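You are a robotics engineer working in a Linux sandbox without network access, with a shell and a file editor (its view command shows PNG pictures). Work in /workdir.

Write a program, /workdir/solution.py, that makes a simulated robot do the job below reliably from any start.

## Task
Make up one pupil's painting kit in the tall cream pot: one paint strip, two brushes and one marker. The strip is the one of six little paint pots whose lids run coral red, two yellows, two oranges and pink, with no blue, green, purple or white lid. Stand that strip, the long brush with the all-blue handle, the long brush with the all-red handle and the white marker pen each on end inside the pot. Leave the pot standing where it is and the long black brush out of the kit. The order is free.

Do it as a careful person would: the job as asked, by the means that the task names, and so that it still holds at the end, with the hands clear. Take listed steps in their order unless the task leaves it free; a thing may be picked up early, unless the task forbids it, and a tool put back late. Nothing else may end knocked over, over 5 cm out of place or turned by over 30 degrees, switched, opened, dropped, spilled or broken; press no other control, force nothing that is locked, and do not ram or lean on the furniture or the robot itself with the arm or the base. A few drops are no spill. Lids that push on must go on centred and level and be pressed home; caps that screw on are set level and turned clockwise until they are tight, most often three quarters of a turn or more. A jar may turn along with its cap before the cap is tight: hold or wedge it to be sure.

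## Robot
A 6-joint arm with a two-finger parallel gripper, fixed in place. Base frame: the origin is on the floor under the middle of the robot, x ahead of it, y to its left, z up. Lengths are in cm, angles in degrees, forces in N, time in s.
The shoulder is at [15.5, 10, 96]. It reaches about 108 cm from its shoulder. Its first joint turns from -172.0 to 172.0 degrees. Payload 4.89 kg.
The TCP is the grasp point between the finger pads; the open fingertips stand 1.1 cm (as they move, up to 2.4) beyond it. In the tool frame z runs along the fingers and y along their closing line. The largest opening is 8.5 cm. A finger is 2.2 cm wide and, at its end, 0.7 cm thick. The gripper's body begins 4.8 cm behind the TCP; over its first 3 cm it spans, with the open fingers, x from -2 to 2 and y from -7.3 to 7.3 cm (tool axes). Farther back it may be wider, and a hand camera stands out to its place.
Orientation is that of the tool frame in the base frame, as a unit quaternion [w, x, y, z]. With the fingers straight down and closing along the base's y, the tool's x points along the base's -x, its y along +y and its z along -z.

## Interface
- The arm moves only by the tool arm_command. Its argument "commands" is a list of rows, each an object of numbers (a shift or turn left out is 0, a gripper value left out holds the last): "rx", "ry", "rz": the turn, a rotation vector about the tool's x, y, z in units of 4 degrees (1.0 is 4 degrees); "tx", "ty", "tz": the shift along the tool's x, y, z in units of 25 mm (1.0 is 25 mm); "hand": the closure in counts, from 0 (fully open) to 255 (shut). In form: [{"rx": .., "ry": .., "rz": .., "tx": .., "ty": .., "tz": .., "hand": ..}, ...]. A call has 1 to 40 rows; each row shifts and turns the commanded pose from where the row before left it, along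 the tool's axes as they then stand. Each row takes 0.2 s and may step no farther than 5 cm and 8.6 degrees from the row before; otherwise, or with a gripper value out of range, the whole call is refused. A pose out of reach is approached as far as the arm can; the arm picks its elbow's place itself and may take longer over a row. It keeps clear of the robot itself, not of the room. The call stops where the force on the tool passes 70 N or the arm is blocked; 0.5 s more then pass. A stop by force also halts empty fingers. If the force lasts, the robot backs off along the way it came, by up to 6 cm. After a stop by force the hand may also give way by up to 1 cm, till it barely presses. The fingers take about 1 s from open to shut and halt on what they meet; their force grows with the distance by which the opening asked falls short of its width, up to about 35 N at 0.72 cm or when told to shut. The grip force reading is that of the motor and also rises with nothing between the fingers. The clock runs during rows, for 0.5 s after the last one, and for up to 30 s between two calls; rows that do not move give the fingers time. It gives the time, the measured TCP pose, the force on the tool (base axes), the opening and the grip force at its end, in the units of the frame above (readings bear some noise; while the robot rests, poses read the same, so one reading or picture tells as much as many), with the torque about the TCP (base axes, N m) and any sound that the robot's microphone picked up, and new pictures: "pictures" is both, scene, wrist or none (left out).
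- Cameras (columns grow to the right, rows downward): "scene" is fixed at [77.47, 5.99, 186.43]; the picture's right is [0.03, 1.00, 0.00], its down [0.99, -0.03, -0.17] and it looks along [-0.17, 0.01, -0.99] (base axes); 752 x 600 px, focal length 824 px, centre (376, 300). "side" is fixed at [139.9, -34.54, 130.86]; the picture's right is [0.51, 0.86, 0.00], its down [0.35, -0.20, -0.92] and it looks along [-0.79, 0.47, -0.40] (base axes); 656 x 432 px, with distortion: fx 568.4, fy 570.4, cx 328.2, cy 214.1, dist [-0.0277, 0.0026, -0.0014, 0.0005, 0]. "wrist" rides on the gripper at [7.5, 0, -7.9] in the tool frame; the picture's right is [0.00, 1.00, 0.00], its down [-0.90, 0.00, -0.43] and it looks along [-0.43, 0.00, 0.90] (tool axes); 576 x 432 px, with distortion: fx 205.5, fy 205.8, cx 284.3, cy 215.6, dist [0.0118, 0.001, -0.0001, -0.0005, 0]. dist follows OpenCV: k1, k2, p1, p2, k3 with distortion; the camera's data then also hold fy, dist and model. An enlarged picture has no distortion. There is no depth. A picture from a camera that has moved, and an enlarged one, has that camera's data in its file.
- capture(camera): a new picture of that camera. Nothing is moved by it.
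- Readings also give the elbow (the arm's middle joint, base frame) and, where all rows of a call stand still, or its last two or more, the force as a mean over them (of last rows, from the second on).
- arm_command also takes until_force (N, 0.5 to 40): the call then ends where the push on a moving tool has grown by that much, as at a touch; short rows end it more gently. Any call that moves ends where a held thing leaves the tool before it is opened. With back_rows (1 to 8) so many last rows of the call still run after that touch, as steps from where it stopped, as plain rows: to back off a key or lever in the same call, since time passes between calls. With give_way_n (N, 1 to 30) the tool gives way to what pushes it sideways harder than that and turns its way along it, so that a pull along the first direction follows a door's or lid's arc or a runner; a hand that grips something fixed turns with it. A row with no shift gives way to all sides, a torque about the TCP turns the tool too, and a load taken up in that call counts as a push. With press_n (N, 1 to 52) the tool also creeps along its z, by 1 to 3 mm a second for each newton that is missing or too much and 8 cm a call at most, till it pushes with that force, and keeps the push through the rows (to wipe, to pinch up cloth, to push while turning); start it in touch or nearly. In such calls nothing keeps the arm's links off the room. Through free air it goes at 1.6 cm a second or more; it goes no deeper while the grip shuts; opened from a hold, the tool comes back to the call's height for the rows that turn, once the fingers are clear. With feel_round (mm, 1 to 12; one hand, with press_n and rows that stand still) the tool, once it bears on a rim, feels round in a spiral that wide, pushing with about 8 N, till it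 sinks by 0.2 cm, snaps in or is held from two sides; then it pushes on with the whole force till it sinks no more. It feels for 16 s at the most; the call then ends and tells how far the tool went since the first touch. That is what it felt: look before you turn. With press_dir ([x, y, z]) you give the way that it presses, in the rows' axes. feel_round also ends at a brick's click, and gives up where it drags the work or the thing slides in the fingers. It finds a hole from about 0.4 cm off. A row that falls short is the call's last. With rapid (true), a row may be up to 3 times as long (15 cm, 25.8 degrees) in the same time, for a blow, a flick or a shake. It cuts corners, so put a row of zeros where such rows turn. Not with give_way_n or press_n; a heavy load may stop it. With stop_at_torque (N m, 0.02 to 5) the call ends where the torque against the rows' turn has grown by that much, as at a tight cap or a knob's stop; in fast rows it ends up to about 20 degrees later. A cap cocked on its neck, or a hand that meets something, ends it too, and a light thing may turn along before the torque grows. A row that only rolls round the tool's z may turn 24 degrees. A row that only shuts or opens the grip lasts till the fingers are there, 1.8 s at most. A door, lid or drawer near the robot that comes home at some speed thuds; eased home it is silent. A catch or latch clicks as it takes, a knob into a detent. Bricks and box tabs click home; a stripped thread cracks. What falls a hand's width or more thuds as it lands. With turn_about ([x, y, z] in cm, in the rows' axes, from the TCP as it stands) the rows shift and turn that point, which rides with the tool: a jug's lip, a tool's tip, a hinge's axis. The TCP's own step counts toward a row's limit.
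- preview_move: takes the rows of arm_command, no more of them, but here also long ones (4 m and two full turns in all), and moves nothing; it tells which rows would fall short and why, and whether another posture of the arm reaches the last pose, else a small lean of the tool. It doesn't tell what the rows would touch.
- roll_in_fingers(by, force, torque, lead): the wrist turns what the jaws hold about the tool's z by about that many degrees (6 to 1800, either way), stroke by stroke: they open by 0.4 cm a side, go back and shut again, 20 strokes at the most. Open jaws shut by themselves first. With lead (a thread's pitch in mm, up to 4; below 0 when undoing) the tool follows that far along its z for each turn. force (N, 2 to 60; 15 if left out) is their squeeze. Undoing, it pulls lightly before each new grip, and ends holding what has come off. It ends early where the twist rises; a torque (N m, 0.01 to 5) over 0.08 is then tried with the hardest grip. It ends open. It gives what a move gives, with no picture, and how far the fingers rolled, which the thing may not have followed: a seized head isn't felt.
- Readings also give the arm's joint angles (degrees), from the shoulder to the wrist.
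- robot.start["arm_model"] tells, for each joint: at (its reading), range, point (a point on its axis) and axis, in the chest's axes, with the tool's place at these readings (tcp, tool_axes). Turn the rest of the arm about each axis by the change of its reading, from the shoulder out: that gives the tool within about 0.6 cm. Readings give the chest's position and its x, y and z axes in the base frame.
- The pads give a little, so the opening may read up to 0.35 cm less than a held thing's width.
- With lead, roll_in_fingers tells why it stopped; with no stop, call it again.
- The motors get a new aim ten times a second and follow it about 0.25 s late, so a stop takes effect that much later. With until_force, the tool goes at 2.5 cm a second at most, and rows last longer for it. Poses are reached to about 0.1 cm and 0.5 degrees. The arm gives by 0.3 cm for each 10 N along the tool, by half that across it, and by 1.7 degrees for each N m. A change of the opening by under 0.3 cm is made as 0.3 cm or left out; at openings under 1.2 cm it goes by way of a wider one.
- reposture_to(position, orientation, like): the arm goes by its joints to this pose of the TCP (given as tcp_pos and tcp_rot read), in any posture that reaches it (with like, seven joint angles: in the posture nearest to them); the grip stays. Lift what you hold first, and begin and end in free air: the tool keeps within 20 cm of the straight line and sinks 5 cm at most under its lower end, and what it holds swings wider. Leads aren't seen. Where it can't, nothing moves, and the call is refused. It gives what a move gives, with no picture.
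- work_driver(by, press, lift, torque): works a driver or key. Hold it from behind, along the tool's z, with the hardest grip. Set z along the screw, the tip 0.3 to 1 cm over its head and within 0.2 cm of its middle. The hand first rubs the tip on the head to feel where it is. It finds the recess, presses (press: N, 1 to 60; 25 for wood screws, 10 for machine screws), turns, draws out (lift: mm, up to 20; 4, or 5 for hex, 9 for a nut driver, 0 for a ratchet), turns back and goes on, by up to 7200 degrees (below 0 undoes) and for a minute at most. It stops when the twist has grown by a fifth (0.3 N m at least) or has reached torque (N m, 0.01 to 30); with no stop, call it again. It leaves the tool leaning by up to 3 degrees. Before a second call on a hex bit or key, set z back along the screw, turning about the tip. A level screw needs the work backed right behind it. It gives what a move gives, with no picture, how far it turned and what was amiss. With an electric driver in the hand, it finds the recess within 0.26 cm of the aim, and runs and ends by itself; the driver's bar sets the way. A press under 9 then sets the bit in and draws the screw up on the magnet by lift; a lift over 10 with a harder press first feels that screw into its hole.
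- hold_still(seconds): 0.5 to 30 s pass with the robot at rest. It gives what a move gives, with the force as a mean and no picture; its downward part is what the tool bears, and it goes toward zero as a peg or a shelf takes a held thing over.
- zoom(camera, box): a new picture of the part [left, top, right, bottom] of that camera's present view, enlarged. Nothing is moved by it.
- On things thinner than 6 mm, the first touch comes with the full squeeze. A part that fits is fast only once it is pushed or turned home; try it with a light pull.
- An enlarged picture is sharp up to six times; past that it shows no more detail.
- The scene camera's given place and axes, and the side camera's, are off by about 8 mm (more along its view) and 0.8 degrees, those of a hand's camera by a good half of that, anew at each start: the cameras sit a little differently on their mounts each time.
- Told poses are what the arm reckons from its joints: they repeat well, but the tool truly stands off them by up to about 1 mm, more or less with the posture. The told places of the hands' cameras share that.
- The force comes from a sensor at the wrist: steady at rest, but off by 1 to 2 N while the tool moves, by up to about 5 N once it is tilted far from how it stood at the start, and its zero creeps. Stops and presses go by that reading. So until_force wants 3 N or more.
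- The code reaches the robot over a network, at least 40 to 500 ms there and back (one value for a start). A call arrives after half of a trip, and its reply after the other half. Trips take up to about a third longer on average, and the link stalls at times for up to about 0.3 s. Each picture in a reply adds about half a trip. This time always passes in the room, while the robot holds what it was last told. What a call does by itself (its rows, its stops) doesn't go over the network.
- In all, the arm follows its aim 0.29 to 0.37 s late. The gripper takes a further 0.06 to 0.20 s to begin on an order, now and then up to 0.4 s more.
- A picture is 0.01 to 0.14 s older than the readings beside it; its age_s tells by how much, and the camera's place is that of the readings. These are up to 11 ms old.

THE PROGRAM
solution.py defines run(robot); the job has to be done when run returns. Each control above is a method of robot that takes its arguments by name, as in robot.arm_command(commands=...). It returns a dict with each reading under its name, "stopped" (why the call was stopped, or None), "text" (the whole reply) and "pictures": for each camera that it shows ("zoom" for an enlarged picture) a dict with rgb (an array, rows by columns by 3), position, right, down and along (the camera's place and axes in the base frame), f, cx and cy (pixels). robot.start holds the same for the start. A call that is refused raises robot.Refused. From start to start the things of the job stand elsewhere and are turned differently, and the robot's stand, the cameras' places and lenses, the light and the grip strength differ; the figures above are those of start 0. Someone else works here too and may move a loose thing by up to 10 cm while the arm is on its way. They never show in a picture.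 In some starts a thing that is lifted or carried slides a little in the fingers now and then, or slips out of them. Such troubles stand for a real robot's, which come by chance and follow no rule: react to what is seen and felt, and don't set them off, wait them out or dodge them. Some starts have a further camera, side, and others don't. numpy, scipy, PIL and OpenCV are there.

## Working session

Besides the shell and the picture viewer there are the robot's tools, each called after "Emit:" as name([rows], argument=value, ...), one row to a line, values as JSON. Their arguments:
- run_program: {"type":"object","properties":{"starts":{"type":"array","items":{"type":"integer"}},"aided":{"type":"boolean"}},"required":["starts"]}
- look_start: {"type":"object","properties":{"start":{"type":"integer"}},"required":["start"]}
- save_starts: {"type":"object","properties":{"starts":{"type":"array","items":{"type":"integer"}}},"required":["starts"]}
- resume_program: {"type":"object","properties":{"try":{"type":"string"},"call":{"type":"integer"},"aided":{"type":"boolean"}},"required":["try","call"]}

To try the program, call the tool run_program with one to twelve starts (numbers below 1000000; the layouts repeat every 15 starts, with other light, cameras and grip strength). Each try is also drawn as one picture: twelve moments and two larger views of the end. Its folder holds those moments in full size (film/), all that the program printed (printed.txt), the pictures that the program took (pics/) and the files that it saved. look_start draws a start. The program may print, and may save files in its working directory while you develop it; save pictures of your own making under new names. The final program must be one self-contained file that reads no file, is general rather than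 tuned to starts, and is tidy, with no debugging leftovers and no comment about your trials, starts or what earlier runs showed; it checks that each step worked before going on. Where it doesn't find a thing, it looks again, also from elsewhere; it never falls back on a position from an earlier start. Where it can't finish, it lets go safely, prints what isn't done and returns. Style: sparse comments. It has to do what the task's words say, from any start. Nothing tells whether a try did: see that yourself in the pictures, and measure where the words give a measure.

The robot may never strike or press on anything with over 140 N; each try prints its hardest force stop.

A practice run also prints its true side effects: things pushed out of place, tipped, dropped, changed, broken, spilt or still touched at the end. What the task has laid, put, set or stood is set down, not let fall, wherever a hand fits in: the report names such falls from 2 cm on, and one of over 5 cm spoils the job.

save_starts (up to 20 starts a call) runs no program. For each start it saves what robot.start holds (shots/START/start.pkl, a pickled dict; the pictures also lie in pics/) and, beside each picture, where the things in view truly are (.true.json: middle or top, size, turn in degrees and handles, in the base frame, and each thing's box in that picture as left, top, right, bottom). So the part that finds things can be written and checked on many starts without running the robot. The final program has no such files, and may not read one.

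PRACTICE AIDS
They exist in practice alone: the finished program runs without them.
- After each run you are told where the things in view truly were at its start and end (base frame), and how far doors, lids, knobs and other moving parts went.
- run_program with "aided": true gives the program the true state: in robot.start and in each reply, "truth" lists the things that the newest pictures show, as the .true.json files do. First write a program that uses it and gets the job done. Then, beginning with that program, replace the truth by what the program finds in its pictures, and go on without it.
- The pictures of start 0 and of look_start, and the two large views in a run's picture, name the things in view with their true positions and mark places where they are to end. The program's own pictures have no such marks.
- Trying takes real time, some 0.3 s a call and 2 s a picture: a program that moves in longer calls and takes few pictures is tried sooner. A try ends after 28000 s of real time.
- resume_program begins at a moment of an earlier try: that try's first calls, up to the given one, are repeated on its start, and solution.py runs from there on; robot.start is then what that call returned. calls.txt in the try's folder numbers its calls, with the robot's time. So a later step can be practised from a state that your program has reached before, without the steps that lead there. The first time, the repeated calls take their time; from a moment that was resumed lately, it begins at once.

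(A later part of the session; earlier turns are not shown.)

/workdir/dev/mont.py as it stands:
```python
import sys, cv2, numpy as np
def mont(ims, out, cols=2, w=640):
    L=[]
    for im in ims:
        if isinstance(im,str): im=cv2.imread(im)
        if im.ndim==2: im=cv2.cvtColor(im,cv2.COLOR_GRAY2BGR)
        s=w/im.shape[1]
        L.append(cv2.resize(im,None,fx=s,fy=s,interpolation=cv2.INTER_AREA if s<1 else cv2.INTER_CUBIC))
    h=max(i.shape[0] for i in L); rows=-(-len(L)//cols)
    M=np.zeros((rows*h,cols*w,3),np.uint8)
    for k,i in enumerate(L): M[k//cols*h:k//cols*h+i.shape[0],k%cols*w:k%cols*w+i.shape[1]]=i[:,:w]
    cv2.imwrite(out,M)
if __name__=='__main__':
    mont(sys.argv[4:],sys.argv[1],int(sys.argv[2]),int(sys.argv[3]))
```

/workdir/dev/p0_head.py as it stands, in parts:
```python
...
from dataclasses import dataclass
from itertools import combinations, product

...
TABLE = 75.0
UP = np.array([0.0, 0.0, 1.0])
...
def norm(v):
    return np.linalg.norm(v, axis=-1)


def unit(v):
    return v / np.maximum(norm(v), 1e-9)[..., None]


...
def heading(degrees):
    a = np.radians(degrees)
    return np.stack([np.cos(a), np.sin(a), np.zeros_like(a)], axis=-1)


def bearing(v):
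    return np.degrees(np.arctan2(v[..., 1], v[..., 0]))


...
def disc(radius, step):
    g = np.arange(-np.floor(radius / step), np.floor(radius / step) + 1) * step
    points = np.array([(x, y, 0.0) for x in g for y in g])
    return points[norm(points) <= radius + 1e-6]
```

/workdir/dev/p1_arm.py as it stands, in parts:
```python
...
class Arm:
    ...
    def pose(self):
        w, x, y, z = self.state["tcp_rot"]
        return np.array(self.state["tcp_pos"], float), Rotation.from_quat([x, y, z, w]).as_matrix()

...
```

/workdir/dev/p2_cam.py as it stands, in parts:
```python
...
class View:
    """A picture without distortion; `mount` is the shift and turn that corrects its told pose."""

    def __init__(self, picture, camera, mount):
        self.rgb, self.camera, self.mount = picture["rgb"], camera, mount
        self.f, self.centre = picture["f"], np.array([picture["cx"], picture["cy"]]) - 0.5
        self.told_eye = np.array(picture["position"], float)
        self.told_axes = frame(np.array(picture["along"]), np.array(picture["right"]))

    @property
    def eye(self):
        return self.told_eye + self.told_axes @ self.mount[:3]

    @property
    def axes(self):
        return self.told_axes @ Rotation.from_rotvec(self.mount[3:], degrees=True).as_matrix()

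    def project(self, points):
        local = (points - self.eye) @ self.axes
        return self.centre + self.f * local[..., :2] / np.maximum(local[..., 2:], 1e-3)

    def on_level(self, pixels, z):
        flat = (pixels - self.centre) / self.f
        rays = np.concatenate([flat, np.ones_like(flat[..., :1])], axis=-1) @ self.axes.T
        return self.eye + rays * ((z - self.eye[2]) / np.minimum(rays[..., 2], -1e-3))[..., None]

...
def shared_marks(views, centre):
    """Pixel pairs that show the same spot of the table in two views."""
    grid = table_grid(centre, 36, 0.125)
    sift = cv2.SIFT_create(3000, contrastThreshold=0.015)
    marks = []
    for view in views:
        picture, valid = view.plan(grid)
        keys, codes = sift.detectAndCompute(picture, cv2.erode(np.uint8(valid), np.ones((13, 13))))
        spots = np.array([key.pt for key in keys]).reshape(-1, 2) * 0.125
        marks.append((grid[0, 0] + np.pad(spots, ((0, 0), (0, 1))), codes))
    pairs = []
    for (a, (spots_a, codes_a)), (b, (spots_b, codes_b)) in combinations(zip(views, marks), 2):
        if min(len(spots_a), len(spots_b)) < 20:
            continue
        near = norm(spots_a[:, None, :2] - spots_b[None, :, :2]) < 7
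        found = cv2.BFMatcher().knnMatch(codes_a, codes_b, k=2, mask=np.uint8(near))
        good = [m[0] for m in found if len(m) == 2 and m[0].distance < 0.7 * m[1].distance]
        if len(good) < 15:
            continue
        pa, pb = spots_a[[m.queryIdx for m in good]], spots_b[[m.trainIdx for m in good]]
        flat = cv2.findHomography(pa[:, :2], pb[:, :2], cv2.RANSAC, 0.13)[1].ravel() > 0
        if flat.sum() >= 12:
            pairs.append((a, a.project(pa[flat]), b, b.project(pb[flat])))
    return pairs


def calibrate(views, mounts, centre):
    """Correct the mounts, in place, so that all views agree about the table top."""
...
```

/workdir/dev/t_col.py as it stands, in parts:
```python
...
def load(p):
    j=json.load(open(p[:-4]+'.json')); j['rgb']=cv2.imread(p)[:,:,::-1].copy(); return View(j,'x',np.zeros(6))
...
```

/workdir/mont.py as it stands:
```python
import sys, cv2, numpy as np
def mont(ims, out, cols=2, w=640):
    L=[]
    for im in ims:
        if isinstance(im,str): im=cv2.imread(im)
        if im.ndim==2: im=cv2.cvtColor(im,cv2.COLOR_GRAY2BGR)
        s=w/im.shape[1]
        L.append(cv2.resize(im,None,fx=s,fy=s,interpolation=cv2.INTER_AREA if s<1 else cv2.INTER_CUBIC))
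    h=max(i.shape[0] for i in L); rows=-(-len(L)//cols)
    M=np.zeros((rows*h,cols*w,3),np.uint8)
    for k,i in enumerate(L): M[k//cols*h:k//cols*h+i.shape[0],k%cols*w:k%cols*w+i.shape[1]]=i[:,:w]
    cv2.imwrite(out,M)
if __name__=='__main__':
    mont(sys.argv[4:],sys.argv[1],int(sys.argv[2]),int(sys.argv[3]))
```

View /workdir/v/a.png

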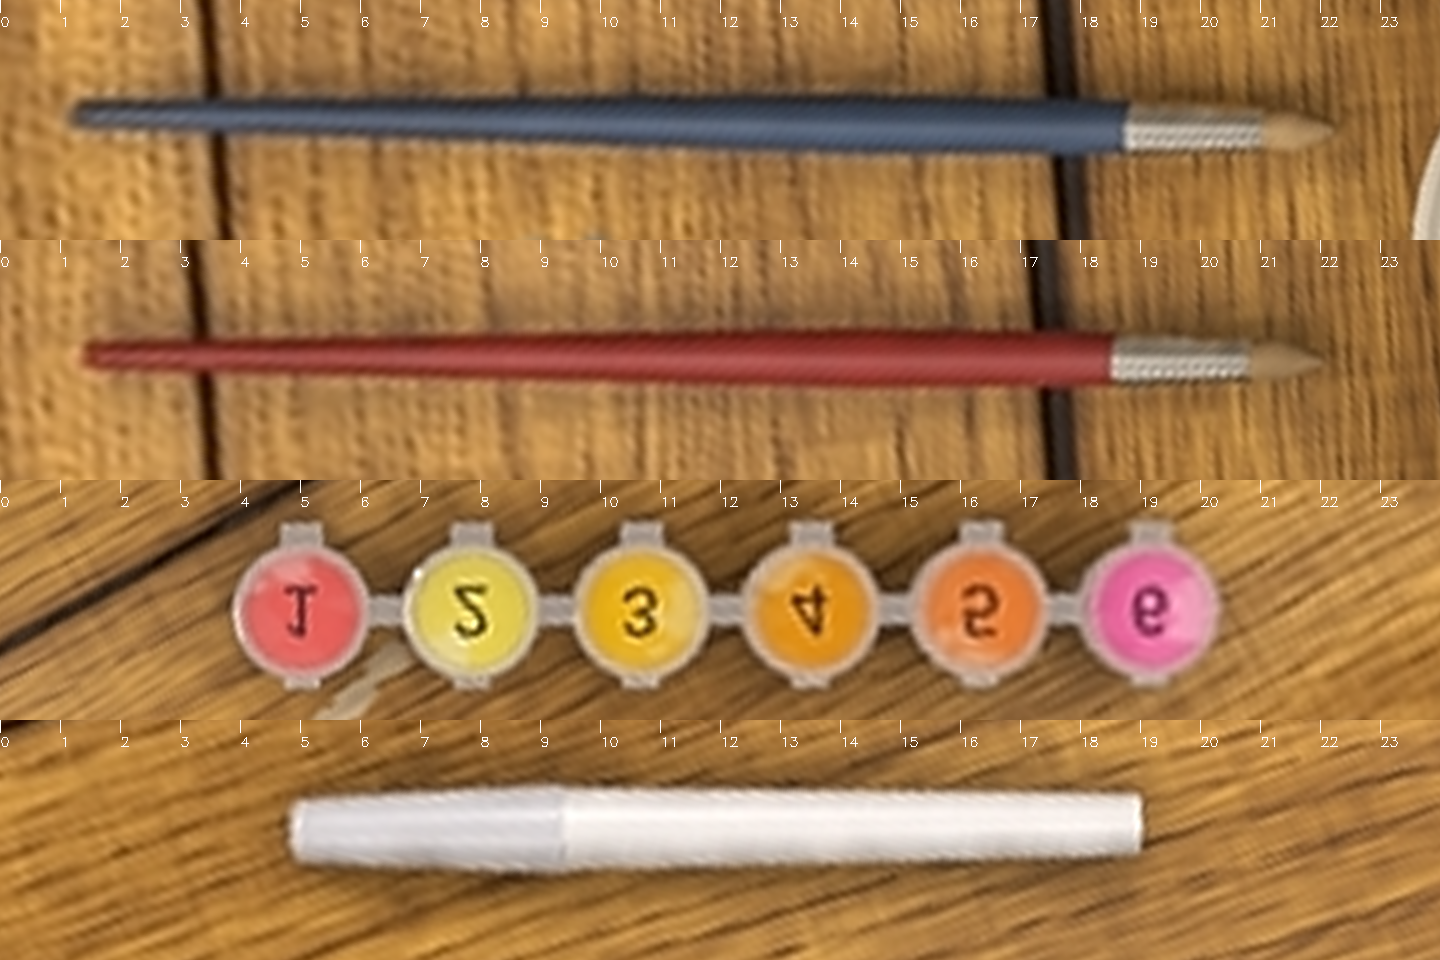

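```bash
cd /workdir; cat > dev/p3_see.py <<'EOF'


# ---------------------------------------------------------------- recognising things

def ramp(x, zero, one):
    return np.clip((x - zero) / (one - zero), 0, 1)


def colour_maps(rgb):
    """How well each pixel fits each colour, after balancing the picture on the wood."""
    rgb = cv2.GaussianBlur(np.float32(rgb), None, 0.6) + 8
    red, blue = np.log(rgb[..., 0] / rgb[..., 1]), np.log(rgb[..., 2] / rgb[..., 1])
    wood = (red > 0.15) & (red < 0.5) & (blue < -0.4) & (blue > -0.9) & (rgb[..., 1] > 70)
    if wood.mean() > 0.05:
        rgb *= np.float32([184, 136, 74]) / np.median(rgb[wood], axis=0)
    red, blue = np.log(rgb[..., 0] / rgb[..., 1]), np.log(rgb[..., 2] / rgb[..., 1])
    least, most = rgb.min(axis=-1), rgb.max(axis=-1)
    plain = ramp(np.log(most / least), 0.65, 0.3)
    return {
        "blue": ramp(blue - red, 0.0, 0.3),
        "red": ramp(red, 0.5, 0.8) * ramp(blue, -0.6, -0.35) * ramp(blue, 0.35, 0.15),
        "black": ramp(most, 120, 85) * plain * ramp(blue - red, 0.25, 0.1),
        "white": ramp(least, 90, 235),
        "steel": ramp(least, 85, 140),
        "pink": ramp(red, 0.25, 0.5) * ramp(blue, 0.0, 0.2),
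        "lemon": ramp(red, 0.22, 0.12) * ramp(red, -0.25, -0.1) * ramp(blue, -0.3, -0.55),
        "yellow": ramp(blue, -0.75, -1.05),
        "orange": ramp(red, 0.4, 0.52) * ramp(blue, -0.25, -0.5),
        "paint": 1 - plain,
        "plain": plain,
        "cream": ramp(least, 70, 170) * plain,
    }


def sample(view, colour, points):
    pixels = np.float32(view.project(points)).reshape(-1, points.shape[-2], 2)
    parts = [cv2.remap(view.colours[colour], pixels[i:i + 30000], None, cv2.INTER_LINEAR)
             for i in range(0, len(pixels), 30000)]
    return np.vstack(parts).reshape(points.shape[:-1])


def climb(score, seeds, spread, starts=3, apart=1.0):
    """Cross-entropy search from the best few distinct seeds; gives the top and its score."""
    rng = np.random.default_rng(0)
    values = score(seeds)
    tops = []
    for _ in range(starts):
        if not np.isfinite(values.max()):
            break
        best = seeds[np.argmax(values)]
        values = np.where(norm(seeds - best) < apart, -np.inf, values)
        scatter = np.diag(np.broadcast_to(spread, best.shape) ** 2.0)
        for _ in range(14):
            tries = np.vstack([best, rng.multivariate_normal(best, scatter, 150)])
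            results = score(tries)
            elite = tries[np.argsort(-results)[:15]]
            scatter = 0.35 * scatter + 0.65 * (elite - best).T @ (elite - best) / len(elite)
            best = elite[0]
        tops.append((best, results.max()))
    return max(tops, key=lambda top: top[1])


@dataclass(eq=False)
class Kind:
    """A long thing. Probes are (colour, [along, across, weight] rows) around its axis."""
    name: str
    stations: tuple
    radii: tuple
    rest: float
    anchor: tuple
    probes: list
    holds: dict
    tilts: dict
    width: float
    upside_down: float = 0.0

    @property
    def length(self):
        return self.stations[-1]

    def radius(self, along):
        return np.interp(along, self.stations, self.radii)

    def axis_of(self, ends):
        axis = unit(ends[..., 3:] - ends[..., :3])
        return (ends[..., :3] + ends[..., 3:] - self.length * axis) / 2, axis

    def match(self, ends, views, visible=None, thin=1):
        """Mean colour evidence over the views for each pair of ends."""
        first, axis = self.axis_of(ends[:, None])
        total = np.zeros(len(ends))
        for view, (colour, probes) in product(views, self.probes):
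            along, across, weight = probes[::thin].T
            points = first + along[:, None] * axis
            points = points + across[:, None] * unit(np.cross(axis, first - view.eye))
            values = sample(view, colour, points)
            total += (values * visible(view, points) if visible else values) @ weight * thin
        return total / len(views)

    def fit(self, seeds, views, penalty, spread=0.3, visible=None, starts=3):
        def score(ends):
            first, axis = self.axis_of(ends)
            stretch = norm(ends[:, 3:] - ends[:, :3]) - self.length
            return self.match(ends, views, visible) - penalty(first, axis) - 0.02 * stretch ** 2

        ends, value = climb(score, seeds, spread, starts)
        return Rod(self, *self.axis_of(ends), value)


@dataclass
class Rod:
    kind: Kind
    first: np.ndarray
    axis: np.ndarray
    score: float = 0.0

    def at(self, along):
        return self.first + np.asarray(along, float)[..., None] * self.axis

    @property
    def ends(self):
        return self.at([0, self.kind.length])

    @property
    def middle(self):
        return self.at(self.kind.length / 2)

    def balls(self, step=0.5):
        along = np.linspace(0.7 * self.kind.radii[0], self.kind.length - 0.7 * self.kind.radii[-1],
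                            int(self.kind.length / step))
        return self.at(along), self.kind.radius(along)

    def gap(self, other):
        return min(norm(self.ends - ends).max() for ends in (other.ends, other.ends[::-1]))

    def carried(self, pose):
        return Rod(self.kind, pose[0] + pose[1] @ self.first, pose[1] @ self.axis, self.score)

    def seen_from(self, pose):
        return Rod(self.kind, (self.first - pose[0]) @ pose[1], self.axis @ pose[1], self.score)


def shaft_probes(low, high, stations, radii, weight):
    along = np.linspace(low + 0.3, high - 0.3, int((high - low) / 0.7) + 1)
    radius = np.interp(along, stations, radii)
    rows = [(s, side * offset, share) for s, r in zip(along, radius) for side in (-1, 1)
            for offset, share in ((0.3 * r, 1), (0.7 * r, 1), (r + 0.15, -1), (r + 0.45, -1))]
    tip = len(along) / 6
    rows += [(end + way * step, 0, share * tip) for end, way in ((low, 1), (high, -1))
             for step, share in ((0.15, 1), (0.5, 1), (-0.15, -1), (-0.5, -1))]
    rows = np.array(rows)
    rows[:, 2] *= weight / rows[rows[:, 2] > 0, 2].sum()
    return rows


def lid_probes(along, weight):
    inner, outer = heading(np.arange(15, 360, 30)), heading(np.array([45, 70, 110, 135, 225, 250, 290, 315]))
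    inner = inner * np.resize([0.45, 0.72], len(inner))[:, None]
    return np.vstack([inner + [along, 0, weight / len(inner)], 1.45 * outer + [along, 0, -weight / len(outer)]])


def brush(colour, length):
    handle = length - 3.55
    stations, radii = (0, 11.5, 14.5, handle, length - 1.2, length), (0.22, 0.46, 0.47, 0.42, 0.3, 0.2)
    probes = [(colour, shaft_probes(0, handle, stations, radii, 0.85)),
              ("steel", shaft_probes(handle, handle + 2.3, stations, radii, 0.15))]
    return Kind(f"{colour} brush", stations, radii, rest=0.42, anchor=(colour, 11.0), probes=probes,
                holds={15.0: 0, 16.0: 0.3, 13.8: 0.4, 12.5: 1.2}, width=0.95, upside_down=8,
                tilts={15: 0, 8: 0.1, 0: 0.2, 22: 0.8, -8: 1, -16: 2})


def marker():
    stations, radii = (0, 4.5, 9.5, 14.0), (0.55, 0.69, 0.69, 0.55)
    return Kind("white marker", stations, radii, rest=0.7, anchor=("white", 7.0),
                probes=[("white", shaft_probes(0, 14.0, stations, radii, 1.0))],
                holds={12.0: 0, 11.3: 0.8}, width=1.5,
                tilts={25: 0, 15: 0.2, 35: 0.6, 0: 0.6, -10: 1.5, -20: 2.5})


def strip():
    lids = 1.08 + 2.83 * np.arange(6)
    colours = ("red", "lemon", "yellow", "yellow", "orange", "pink")
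    return Kind("paint strip", (0, 16.3), (1.25, 1.25), rest=1.5, anchor=("pink", lids[-1]),
                probes=[(colour, lid_probes(along, 1 / 6)) for colour, along in zip(colours, lids)],
                holds={13.9: 0, 12.4: 1.0}, width=2.8,
                tilts={25: 0, 15: 0.2, 35: 0.3, 0: 0.6, -10: 1.5, -20: 2.5})


KIT = (marker(), strip(), brush("blue", 21.1), brush("red", 20.7))
BLACK_BRUSH = brush("black", 20.3)


def lying_penalty(kind):
    def penalty(first, axis):
        rise = np.stack([first[:, 2], first[:, 2] + kind.length * axis[:, 2]]) - TABLE - kind.rest
        return (0.012 * np.abs(rise) + 0.2 * np.maximum(-rise - 0.5, 0)).sum(axis=0)
    return penalty


def find_lying(kind, views, allowed):
    """Best match for a thing lying on the table with its middle at an allowed place, or None."""
    colour, along = kind.anchor
    level = TABLE + kind.rest
    seeds = [np.zeros((0, 6))]
    for view in views[:2]:
        size = int(3.0 * view.f / (view.eye[2] - level)) | 1
        ridge = cv2.morphologyEx(view.colours[colour], cv2.MORPH_TOPHAT, np.ones((size, size)))
        ridge = cv2.GaussianBlur(ridge, None, size / 14)
        rows, columns = np.nonzero(ridge > 0.15)
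        order = np.argsort(-ridge[rows, columns])
        spots = view.on_level(np.stack([columns, rows], axis=-1)[order], level)
        spots = spots[allowed(spots, kind.length / 2)]
        spots = spots[np.sort(np.unique(np.round(spots[:, :2] / 0.45), axis=0, return_index=True)[1])[:1500]]
        axes = heading(np.arange(0, 360, 2.5))
        line = np.linspace(0.5, kind.length - 0.5, 9) - along
        if len(spots):
            if len(kind.probes) < 3:
                points = spots[:, None, None] + line[:, None] * axes[:, None]
                worth = sample(view, colour, points)
                worth -= sample(view, colour, points + 1.3 * np.cross(UP, axes)[:, None]) / 2
                worth -= sample(view, colour, points - 1.3 * np.cross(UP, axes)[:, None]) / 2
                worth = worth.sum(axis=-1)
            else:
                worth = sum(sample(view, name, spots[:, None] + (probes[0, 0] - along) * axes)
                            for name, probes in kind.probes)
            spot, turn = np.unravel_index(np.argsort(-worth.ravel())[:2500], worth.shape)
            first = spots[spot] - along * axes[turn]
            seeds.append(np.hstack([first, first + kind.length * axes[turn]]))
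    seeds = np.vstack(seeds)
    seeds = seeds[allowed((seeds[:, :3] + seeds[:, 3:]) / 2, 0)]
    if not len(seeds):
        return None
    return kind.fit(seeds, views, lying_penalty(kind), starts=4)


POT_INNER, POT_OUTER, POT_FLOOR, POT_RIM = 3.1, 3.5, TABLE + 0.55, TABLE + 10.0


def rim_match(centres, views):
    ring = heading(np.arange(0, 360, 7.5))
    centres = np.pad(centres, ((0, 0), (0, 1)), constant_values=POT_RIM)[:, None]
    total = 0
    for view in views:
        inner, rim_in, rim_out, outer = (sample(view, "cream", centres + radius * ring) for radius in (
            POT_INNER - 0.17, POT_INNER + 0.12, POT_OUTER - 0.12, POT_OUTER + 0.17))
        mouth = sample(view, "plain", centres + disc(2.6, 0.8)).mean(axis=-1)
        total += (rim_in - inner + rim_out - outer).mean(axis=-1) * (0.3 + 0.7 * mouth)
    return total / len(views)


def find_pot(views, seeds):
    centre, score = climb(lambda centres: rim_match(centres, views), seeds[:, :2], 0.15, starts=4)
    return np.append(centre, POT_RIM), score


def pot_seeds(view):
    size = int(4.0 * view.f / (view.eye[2] - POT_RIM)) | 1
    hollow = cv2.blur(view.colours["plain"] * (1 - view.colours["white"]), (size, size))
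    hollow -= cv2.blur(view.colours["plain"] * (1 - view.colours["white"]), (3 * size, 3 * size))
    rows, columns = np.nonzero(hollow > 0.2)
    return view.on_level(np.stack([columns, rows], axis=-1), POT_RIM)
EOF
python3 - <<'EOF'
import re
p='/workdir/dev/p2_cam.py'; s=open(p).read()
s=s.replace('''    @property
    def eye(self):''','''    @cached_property
    def colours(self):
        return colour_maps(self.rgb)

    @property
    def eye(self):''')
s=s.replace('''        if flat.sum() >= 12:
            pairs.append((a, a.project(pa[flat]), b, b.project(pb[flat])))''','''        if flat.sum() >= 12:
            keep = np.flatnonzero(flat)[::flat.sum() // 150 + 1]
            pairs.append((a, a.project(pa[keep]), b, b.project(pb[keep])))''')
open(p,'w').write(s)
p='/workdir/dev/p0_head.py'; s=open(p).read()
s=s.replace("from itertools","from functools import cached_property\nfrom itertools")
open(p,'w').write(s)
EOF
cat > dev/lib.py <<'EOF'
import sys,pickle,time,glob,json,os
exec(compile(''.join(open(n).read() for n in sorted(glob.glob('/workdir/dev/p[0-9]_*.py'))),'solution','exec'))
from mont import mont
np.set_printoptions(precision=2,suppress=True,linewidth=170)
NAMES={'white marker':'white marker pen','paint strip':'warm paint strip','blue brush':'blue round brush','red brush':'red round brush','black brush':'black round brush'}
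def true_lying(kind,t):
    u=heading(t['yaw']); c=np.array(t['centre']); c[2]=TABLE+kind.rest
    return Rod(kind,c-u*kind.length/2,u)
EOF
cat > dev/t_scene.py <<'EOF'
from lib import *
for i in sorted(int(d) for d in os.listdir('shots'))[int(sys.argv[1]):int(sys.argv[2])]:
    s=pickle.load(open(f'shots/{i}/start.pkl','rb'))
    T={t['name']:t for t in json.load(open(f'shots/{i}/pics/000_scene.true.json'))['things']}
    v=View(s['pictures']['scene'],'scene',np.zeros(6)); t0=time.time()
    ok=lambda p,m: norm(p[...,:2]-[6,0])<105+m
    out=[]
    for k in KIT:
        r=find_lying(k,[v],ok); t=true_lying(k,T[NAMES[k.name]])
        r2=find_lying(k,[v],lambda p,m: ok(p,m)&(norm(p-t.middle)>(0 if m else 3))&(norm(np.cross(p-t.middle,t.axis))>2.5))
        out.append(f"{k.name[:3]} {r.gap(t):4.1f} {'+' if r.axis@t.axis>0 else '-'} {r.score:.2f}/{r2.score if r2 else 0:.2f}")
    S=pot_seeds(v); c,sc=find_pot([v],S); tp=np.array(T['brush pot']['centre'])
    S2=S[norm(S[:,:2]-tp[:2])>6]; c2,sc2=find_pot([v],S2)
    print(i,' | '.join(out),f"| pot {norm(c[:2]-tp[:2]):.1f} {sc:.2f}/{sc2:.2f} {len(S)} t={time.time()-t0:.0f}")
EOF
python3 dev/t_scene.py 0 20
```

```text
0 whi  1.0 - 0.88/0.82 | pai  1.2 + 0.79/0.03 | blu  0.9 + 0.56/0.36 | red  1.0 + 0.70/0.09 | pot 0.7 1.33/0.23 11807 t=8
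1 whi  1.0 - 0.86/0.76 | pai  0.4 + 0.61/0.00 | blu 37.7 + 0.34/0.34 | red  0.8 + 0.49/0.10 | pot 0.3 0.98/0.25 12349 t=9
2 whi  1.2 - 0.82/0.80 | pai  1.3 + 0.68/0.00 | blu 24.0 + 0.44/0.41 | red  2.3 + 0.51/0.09 | pot 1.6 0.89/0.25 10927 t=7
3 whi  0.2 - 0.82/0.73 | pai  0.4 + 0.73/0.00 | blu  0.2 + 0.47/0.35 | red  0.4 + 0.64/0.09 | pot 0.1 1.13/0.21 11514 t=6
4 whi  1.3 + 0.86/0.76 | pai  1.7 + 0.49/0.00 | blu 23.1 - 0.41/0.41 | red  1.9 + 0.43/0.00 | pot 1.4 1.00/0.19 12625 t=7
5 whi 97.3 - 0.78/0.78 | pai  0.8 + 0.58/0.00 | blu 23.3 - 0.43/0.43 | red  1.7 + 0.45/0.08 | pot 1.0 1.11/0.22 9824 t=6
6 whi  0.7 + 0.79/0.73 | pai  0.5 + 0.56/0.00 | blu 26.9 + 0.38/0.38 | red  0.5 + 0.47/0.10 | pot 0.3 1.03/0.22 9643 t=4
7 whi  1.5 + 0.81/0.57 | pai  1.6 + 0.70/0.00 | blu  1.8 + 0.64/0.42 | red  1.7 + 0.79/0.10 | pot 1.4 1.19/0.21 15311 t=5
8 whi 74.0 + 0.86/0.86 | pai  1.2 + 0.78/0.04 | blu  1.5 + 0.59/0.41 | red  1.5 + 0.68/0.11 | pot 1.3 1.11/0.17 15220 t=6
9 whi  3.4 - 0.88/0.88 | pai  2.9 + 0.53/0.00 | blu  3.1 + 0.47/0.42 | red  3.6 + 0.62/0.09 | pot 2.8 0.74/0.28 10517 t=8
10 whi  2.7 - 0.84/0.76 | pai  2.9 + 0.56/0.56 | blu 119.0 - 0.48/0.39 | red  3.7 + 0.52/0.09 | pot 3.0 0.89/0.22 8966 t=8
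11 whi  1.0 + 0.84/0.77 | pai  0.2 + 0.45/0.00 | blu 24.0 - 0.40/0.39 | red  1.0 + 0.50/0.04 | pot 0.4 1.06/0.27 8622 t=7
12 whi  2.4 + 0.87/0.83 | pai  2.2 + 0.50/0.00 | blu  2.5 + 0.47/0.41 | red  2.4 + 0.64/0.14 | pot 2.3 1.16/0.19 12318 t=8
13 whi  0.6 + 0.83/0.82 | pai  0.6 + 0.71/0.00 | blu 24.4 - 0.41/0.43 | red  1.2 + 0.57/0.16 | pot 0.7 1.03/0.23 8855 t=7
14 whi 90.4 + 0.89/0.89 | pai  2.3 + 0.70/0.70 | blu  2.6 + 0.46/0.36 | red  2.4 + 0.66/0.09 | pot 1.9 1.19/0.20 7669 t=7
15 whi 60.1 - 0.82/0.82 | pai  3.4 + 0.66/0.00 | blu  2.8 + 0.54/0.45 | red  2.5 + 0.69/0.69 | pot 2.5 0.90/0.22 10394 t=8
16 whi  0.9 + 0.81/0.67 | pai  1.1 + 0.47/0.00 | blu  1.5 + 0.37/0.35 | red  1.6 + 0.50/0.08 | pot 1.4 0.73/0.15 6858 t=8
17 whi  0.2 - 0.81/0.73 | pai  0.8 + 0.54/0.00 | blu  0.5 + 0.42/0.36 | red  0.8 + 0.59/0.11 | pot 0.5 0.91/0.23 10638 t=6
18 whi  1.9 - 0.88/0.81 | pai  1.9 + 0.57/0.00 | blu 26.0 - 0.42/0.41 | red  2.2 + 0.59/0.09 | pot 1.9 1.11/0.23 14865 t=7
19 whi 89.3 - 0.78/0.78 | pai  1.8 + 0.62/0.00 | blu 22.4 + 0.39/0.37 | red  1.7 + 0.49/0.14 | pot 1.8 0.98/0.17 17200 t=7
```

```bash
cd /workdir; python3 - <<'EOF'
p='/workdir/dev/p3_see.py'; s=open(p).read()
a=s.index('def lying_penalty'); b=s.index('POT_INNER, POT_OUTER')
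s=s[:a]+'''def fit_lying(kind, seeds, views, starts=3):
    """Things mostly lie flat, with bare wood to both sides."""
    along = np.linspace(0, kind.length, 12)[:, None]
    aside = (kind.radius(along) + 0.7) * [[[1]], [[-1]]]

    def penalty(first, axis):
        rise = np.stack([first[:, 2], first[:, 2] + kind.length * axis[:, 2]]) - TABLE - kind.rest
        flanks = first[:, None, None] + along * axis[:, None, None] + aside * np.cross(UP, axis)[:, None, None]
        clutter = np.mean([sample(view, "clutter", flanks).mean(axis=-1).max(axis=-1) for view in views], axis=0)
        return 0.4 * clutter + (0.012 * np.abs(rise) + 0.2 * np.maximum(-rise - 0.5, 0)).sum(axis=0)

    return kind.fit(seeds, views, penalty, starts=starts)


def lying_seeds(kind, view, allowed):
    """Likely pairs of ends, through the ridges that the thing's telling colour makes in a view."""
    colour, along = kind.anchor
    level = TABLE + kind.rest
    size = int(3.0 * view.f / (view.eye[2] - level)) | 1
    ridge = cv2.morphologyEx(view.colours[colour], cv2.MORPH_TOPHAT, np.ones((size, size)))
    ridge = cv2.GaussianBlur(ridge, None, size / 14)
    ridge *= cv2.blur(1 - view.colours["clutter"], (2 * size, 2 * size)) + 0.4
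    rows, columns = np.nonzero(ridge > 0.1)
    spots = view.on_level(np.stack([columns, rows], axis=-1)[np.argsort(-ridge[rows, columns])], level)
    spots = spots[allowed(spots)]
    spots = spots[np.sort(np.unique(np.round(spots[:, :2] / 0.4), axis=0, return_index=True)[1])[:700]]
    if not len(spots):
        return np.zeros((0, 6))
    axes = heading(np.arange(0, 360, 2.5))
    first = spots[:, None] - along * axes
    worth = 0
    for colour, probes in kind.probes:
        inside = probes[probes[:, 2] > 0]
        for s in inside[::12, 0]:
            worth = worth + sample(view, colour, first + s * axes)
    spot, turn = np.unravel_index(np.argsort(-worth.ravel())[:3000], worth.shape)
    return np.hstack([first[spot, turn], first[spot, turn] + kind.length * axes[turn]])


def find_lying(kind, views, allowed):
    seeds = np.vstack([lying_seeds(kind, view, allowed) for view in views[:2]])
    return fit_lying(kind, seeds, views, starts=4) if len(seeds) else None


'''+s[b:]
s=s.replace('''        "plain": plain,
''','''        "plain": plain,
        "clutter": 1 - ramp(red, 0.1, 0.2) * ramp(red, 0.7, 0.55) * ramp(blue, -0.25, -0.4),
''')
s=s.replace("(r + 0.15, -1), (r + 0.45, -1))]","(r + 0.15, -1), (r + 0.45, -1.4))]")
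s=s.replace("visible=None, thin=1):","visible=None):").replace("probes[::thin].T","probes.T").replace("@ weight * thin","@ weight")
s=s.replace("    return view.on_level(np.stack([columns, rows], axis=-1), POT_RIM)","    return view.on_level(np.stack([columns, rows], axis=-1), POT_RIM)")
open(p,'w').write(s)
p='/workdir/dev/t_scene.py'; s=open(p).read()
s=s.replace("ok=lambda p,m: norm(p[...,:2]-[6,0])<105+m","ok=lambda p: norm(p[...,:2]-[6,0])<112")
s=s.replace("lambda p,m: ok(p,m)&(norm(p-t.middle)>(0 if m else 3))&(norm(np.cross(p-t.middle,t.axis))>2.5))","lambda p: ok(p)&((norm(p-r.middle)>13)|(norm(np.cross(p-r.middle,r.axis))>2.5)))")
open(p,'w').write(s)
EOF
python3 dev/t_scene.py 0 10 > v/1.txt & python3 dev/t_scene.py 10 20 > v/2.txt; wait; cat v/1.txt v/2.txt
```

```text
0 whi  1.0 - 0.88/0.45 | pai  1.1 + 0.69/0.03 | blu  0.9 + 0.56/0.04 | red  1.1 + 0.70/0.03 | pot 0.7 1.33/0.23 11807 t=7
1 whi  1.0 - 0.86/0.35 | pai  0.4 + 0.61/0.00 | blu 25.3 - -0.04/-0.07 | red  0.8 + 0.49/0.01 | pot 0.3 0.98/0.25 12349 t=6
2 whi  1.2 - 0.82/0.40 | pai  1.3 + 0.68/0.00 | blu 25.7 - 0.05/0.04 | red  2.3 + 0.51/-0.05 | pot 1.6 0.89/0.25 10927 t=4
3 whi  0.2 + 0.82/0.34 | pai  0.4 + 0.73/0.02 | blu  0.2 + 0.47/0.06 | red  0.4 + 0.61/-0.02 | pot 0.1 1.13/0.21 11514 t=3
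4 whi  1.3 + 0.86/0.37 | pai  1.7 + 0.49/0.00 | blu 23.0 - 0.05/0.03 | red  1.9 + 0.43/0.03 | pot 1.4 1.00/0.19 12625 t=3
5 whi  0.5 + 0.55/0.38 | pai  0.8 + 0.55/0.00 | blu 22.8 - 0.05/0.04 | red  1.7 + 0.45/-0.04 | pot 1.0 1.11/0.22 9824 t=3
6 whi  0.7 + 0.79/0.36 | pai  0.5 + 0.56/0.00 | blu 24.7 - 0.10/0.05 | red  0.5 + 0.47/-0.07 | pot 0.3 1.03/0.22 9643 t=3
7 whi  1.5 - 0.78/0.36 | pai  1.6 + 0.70/0.00 | blu  1.8 + 0.64/0.04 | red  1.7 + 0.75/0.04 | pot 1.4 1.19/0.21 15311 t=5
8 whi  1.4 + 0.88/0.52 | pai  1.3 + 0.77/0.04 | blu  1.5 + 0.58/0.10 | red  1.5 + 0.68/0.04 | pot 1.3 1.11/0.17 15220 t=5
9 whi  3.4 - 0.88/0.45 | pai  2.8 + 0.53/0.00 | blu  3.1 + 0.47/0.05 | red  3.6 + 0.62/-0.01 | pot 2.8 0.74/0.28 10517 t=5
10 whi  2.7 - 0.84/0.35 | pai  2.9 + 0.56/0.00 | blu  3.6 + 0.34/0.03 | red  3.7 + 0.52/-0.00 | pot 3.0 0.89/0.22 8966 t=6
11 whi  1.0 - 0.84/0.38 | pai  0.2 + 0.42/0.00 | blu 27.3 - 0.03/0.03 | red  1.2 + 0.50/-0.01 | pot 0.4 1.06/0.27 8622 t=6
12 whi  2.4 - 0.87/0.49 | pai  2.2 + 0.50/0.00 | blu  2.5 + 0.47/0.08 | red  2.4 + 0.64/0.02 | pot 2.3 1.16/0.19 12318 t=6
13 whi  0.5 + 0.76/0.45 | pai  0.6 + 0.71/0.00 | blu  1.2 + 0.38/0.05 | red  1.1 + 0.57/0.04 | pot 0.7 1.03/0.23 8855 t=6
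14 whi  2.4 - 0.83/0.55 | pai  2.3 + 0.70/0.01 | blu  2.6 + 0.46/0.08 | red  2.4 + 0.66/0.04 | pot 1.9 1.19/0.20 7669 t=6
15 whi  3.3 - 0.81/0.42 | pai  3.4 + 0.52/0.02 | blu  2.8 + 0.53/-0.21 | red  2.5 + 0.69/0.00 | pot 2.5 0.90/0.22 10394 t=4
16 whi  0.9 + 0.81/0.42 | pai  1.1 + 0.47/0.00 | blu  1.5 + 0.37/0.03 | red  1.6 + 0.50/0.03 | pot 1.4 0.73/0.15 6858 t=5
17 whi  0.2 + 0.81/0.37 | pai  0.7 + 0.51/0.00 | blu 93.9 - -0.18/0.42 | red  0.8 + 0.58/-0.08 | pot 0.5 0.91/0.23 10638 t=5
18 whi  1.9 - 0.88/0.42 | pai  1.9 + 0.57/0.00 | blu  2.1 + 0.42/0.05 | red  2.3 + 0.58/0.02 | pot 1.9 1.11/0.23 14865 t=5
19 whi  3.0 - 0.78/0.38 | pai  1.8 + 0.62/0.00 | blu 33.9 - 0.08/0.01 | red  1.7 + 0.48/-0.06 | pot 1.8 0.98/0.17 17200 t=5
```

```bash
cd /workdir; python3 - <<'EOF'
p='/workdir/dev/p3_see.py'; s=open(p).read()
a=s.index('    ridge *= cv2.blur(1 - view'); b=s.index('def find_lying')
s=s[:a]+'''    rows, columns = np.nonzero(ridge > 0.12)
    promise = np.sqrt(np.abs(ridge)) * (1.2 - cv2.blur(view.colours["clutter"], (2 * size, 2 * size)))
    spots = view.on_level(np.stack([columns, rows], axis=-1)[np.argsort(-promise[rows, columns])], level)
    spots = spots[allowed(spots)]
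    spots = spots[np.sort(np.unique(np.round(spots[:, :2] / 0.4), axis=0, return_index=True)[1])[:1200]]
    if not len(spots):
        return np.zeros((0, 6))
    axes = heading(np.arange(0, 360, 2.5))
    first = spots[:, None] - along * axes
    aside = (kind.radii[1] + 0.7) * np.cross(UP, axes)
    worth = 0
    for colour, probes in kind.probes:
        for s in probes[probes[:, 2] > 0][::12, 0]:
            left, middle, right = (sample(view, colour, first + s * axes + k * aside) for k in (-1, 0, 1))
            worth = worth + middle - np.maximum(left, right)
    spot, turn = np.unravel_index(np.argsort(-worth.ravel())[:3000], worth.shape)
    return np.hstack([first[spot, turn], first[spot, turn] + kind.length * axes[turn]])


'''+s[b:]
open(p,'w').write(s)
EOF
python3 dev/t_scene.py 0 10 > v/1.txt & python3 dev/t_scene.py 10 20 > v/2.txt; wait; cat v/1.txt v/2.txt | cut -c1-100
cat > dev/t_wrist.py <<'EOF'
from lib import *
for d in sorted(glob.glob('runs/005_*')):
    D=pickle.load(open(glob.glob(d+'/**/data.pkl',recursive=True)[0],'rb'))
    T={t['name']:t for t in D['start']['truth']}
    M={'wrist':np.zeros(6),'scene':np.zeros(6)}
    V=[View(v,v['cam'],M[v['cam']]) for v in D['views']]
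    pot=np.array(T['brush pot']['centre']); t0=time.time()
    calibrate([V[0],V[2],V[3],V[4],V[-1]],M,pot); print(d,round(time.time()-t0))
    c,sc=find_pot(V[:5],pot+disc(4,.2)); print('  pot',c[:2]-pot[:2],round(sc,2), 'scene',find_pot(V[-1:],pot+disc(4,.2))[0][:2]-pot[:2])
    for k,i in zip(KIT+(BLACK_BRUSH,),(12,9,5,5,5)):
        t=true_lying(k,T.get(NAMES[k.name],T['red round brush']))
        r=find_lying(k,V[i:i+3],lambda p: norm(p-t.middle)<22)
        print('  ',k.name,r.middle-t.middle,round(float((bearing(r.axis)-bearing(t.axis)+180)%360-180),1),r.ends[:,2]-75,round(r.score,2))
EOF
python3 dev/t_wrist.py
```

```text
0 whi  1.0 - 0.88/0.45 | pai  1.1 + 0.69/0.03 | blu  0.9 + 0.56/0.06 | red  1.1 + 0.70/0.03 | pot 0.
1 whi  1.0 - 0.86/0.35 | pai  0.4 + 0.61/0.00 | blu  0.6 + 0.31/-0.04 | red  0.8 + 0.49/0.03 | pot 0
2 whi  1.2 - 0.82/0.40 | pai  1.3 + 0.68/0.00 | blu  2.0 + 0.35/0.05 | red  2.3 + 0.51/0.03 | pot 1.
3 whi  0.2 + 0.82/0.34 | pai  0.4 + 0.73/0.02 | blu  0.2 + 0.47/0.09 | red  0.4 + 0.61/0.02 | pot 0.
4 whi  1.3 + 0.86/0.37 | pai  1.7 + 0.49/0.00 | blu  1.3 + 0.31/0.05 | red  1.9 + 0.43/0.02 | pot 1.
5 whi  0.5 + 0.55/0.38 | pai  0.8 + 0.55/0.00 | blu  1.6 + 0.31/0.05 | red  1.7 + 0.45/0.02 | pot 1.
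6 whi  0.7 + 0.79/0.36 | pai  0.5 + 0.56/0.00 | blu  0.6 + 0.31/0.10 | red  0.5 + 0.47/0.03 | pot 0.
7 whi  1.5 + 0.78/0.36 | pai  1.6 + 0.70/0.00 | blu  1.8 + 0.64/0.12 | red  1.7 + 0.75/0.04 | pot 1.
8 whi  1.4 + 0.88/0.52 | pai  1.3 + 0.77/0.04 | blu  1.5 + 0.58/0.10 | red  1.5 + 0.68/0.04 | pot 1.
9 whi  3.4 - 0.88/0.45 | pai  2.8 + 0.53/0.00 | blu  3.1 + 0.47/0.05 | red  3.6 + 0.62/0.03 | pot 2.
10 whi  2.7 - 0.84/0.35 | pai  2.9 + 0.56/0.00 | blu  3.6 + 0.34/0.02 | red  3.7 + 0.52/0.02 | pot 3
11 whi  1.0 - 0.84/0.37 | pai  0.2 + 0.42/0.00 | blu  0.7 + 0.30/0.03 | red  1.2 + 0.50/0.02 | pot 0
12 whi  2.4 - 0.87/0.49 | pai  2.2 + 0.50/0.00 | blu  2.5 + 0.47/0.13 | red  2.4 + 0.64/0.03 | pot 2
13 whi  0.5 + 0.76/0.45 | pai  0.6 + 0.71/0.00 | blu  1.2 + 0.38/0.05 | red  1.1 + 0.57/0.04 | pot 0
14 whi  2.4 - 0.83/0.55 | pai  2.3 + 0.70/0.00 | blu  2.6 + 0.46/0.08 | red  2.4 + 0.66/0.04 | pot 1
15 whi  3.3 - 0.81/0.42 | pai  3.4 + 0.52/0.00 | blu  2.8 + 0.53/0.08 | red  2.5 + 0.69/0.02 | pot 2
16 whi  0.9 - 0.81/0.42 | pai  1.1 + 0.47/0.00 | blu  1.5 + 0.37/0.13 | red  1.6 + 0.50/0.01 | pot 1
17 whi  0.2 + 0.81/0.37 | pai  0.7 + 0.51/0.00 | blu  0.9 + 0.42/0.14 | red  0.8 + 0.58/0.01 | pot 0
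18 whi  1.9 - 0.88/0.42 | pai  1.9 + 0.57/0.00 | blu  2.1 + 0.42/0.05 | red  2.3 + 0.58/0.02 | pot 1
19 whi  3.0 - 0.78/0.38 | pai  1.8 + 0.62/0.00 | blu  2.0 + 0.29/0.01 | red  1.7 + 0.48/0.02 | pot 1
runs/005_start2 13
  pot [-0.13 -0.12] 1.43 scene [-0.14 -0.16]
   white marker [ 0.08 -0.22  0.07] -0.4 [0.67 0.86] 0.85
   paint strip [-0.08 -0.16 -0.02] -0.4 [1.5  1.46] 0.84
   blue brush [ 0.08 -0.16 -0.18] 0.4 [0.07 0.41] 0.5
   red brush [-0.02 -0.01 -0.19] 0.3 [0.04 0.42] 0.6
   black brush [ 5.22 -2.67  0.03] 14.9 [-0.08  0.98] 0.6
runs/005_start4 11
  pot [ 0.17 -0.12] 1.43 scene [ 0.21 -0.15]
   white marker [ 0.19 -0.44  0.06] 179.7 [0.67 0.85] 0.86
   paint strip [ 0.2  -0.22 -0.17] -0.9 [1.49 1.16] 0.76
   blue brush [ 0.18 -0.22 -0.25] 0.1 [-0.07  0.41] 0.57
   red brush [ 0.34 -0.09  0.08] -0.5 [0.24 0.76] 0.65
   black brush [ 0.12 -0.11 -0.06] -0.9 [0.12 0.61] 0.65
runs/005_start6 13
  pot [ 0.04 -0.08] 1.36 scene [ 0.07 -0.02]
   white marker [ 0.13 -0.14  0.09] -0.9 [0.88 0.7 ] 0.79
   paint strip [ 0.08 -0.1   0.  ] -0.2 [1.5 1.5] 0.84
   blue brush [ 0.11 -0.27 -0.25] -0.3 [-0.08  0.42] 0.54
   red brush [ 0.04 -0.07 -0.18] -0.2 [-0.07  0.55] 0.61
   black brush [-3.02  2.72  0.05] -1.0 [-0.08  1.03] 0.65
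runs/005_start8 8
  pot [0.1  0.16] 1.42 scene [0.1  0.17]
   white marker [0.16 0.17 0.15] 179.4 [0.7  1.01] 0.83
   paint strip [ 0.26  0.12 -0.  ] -0.9 [1.59 1.41] 0.82
   blue brush [ 0.36  0.17 -0.25] 0.0 [-0.07  0.42] 0.54
   red brush [ 0.26  0.33 -0.22] -0.1 [-0.02  0.43] 0.68
   black brush [ 0.2   0.25 -0.22] -0.6 [-0.08  0.48] 0.63
```

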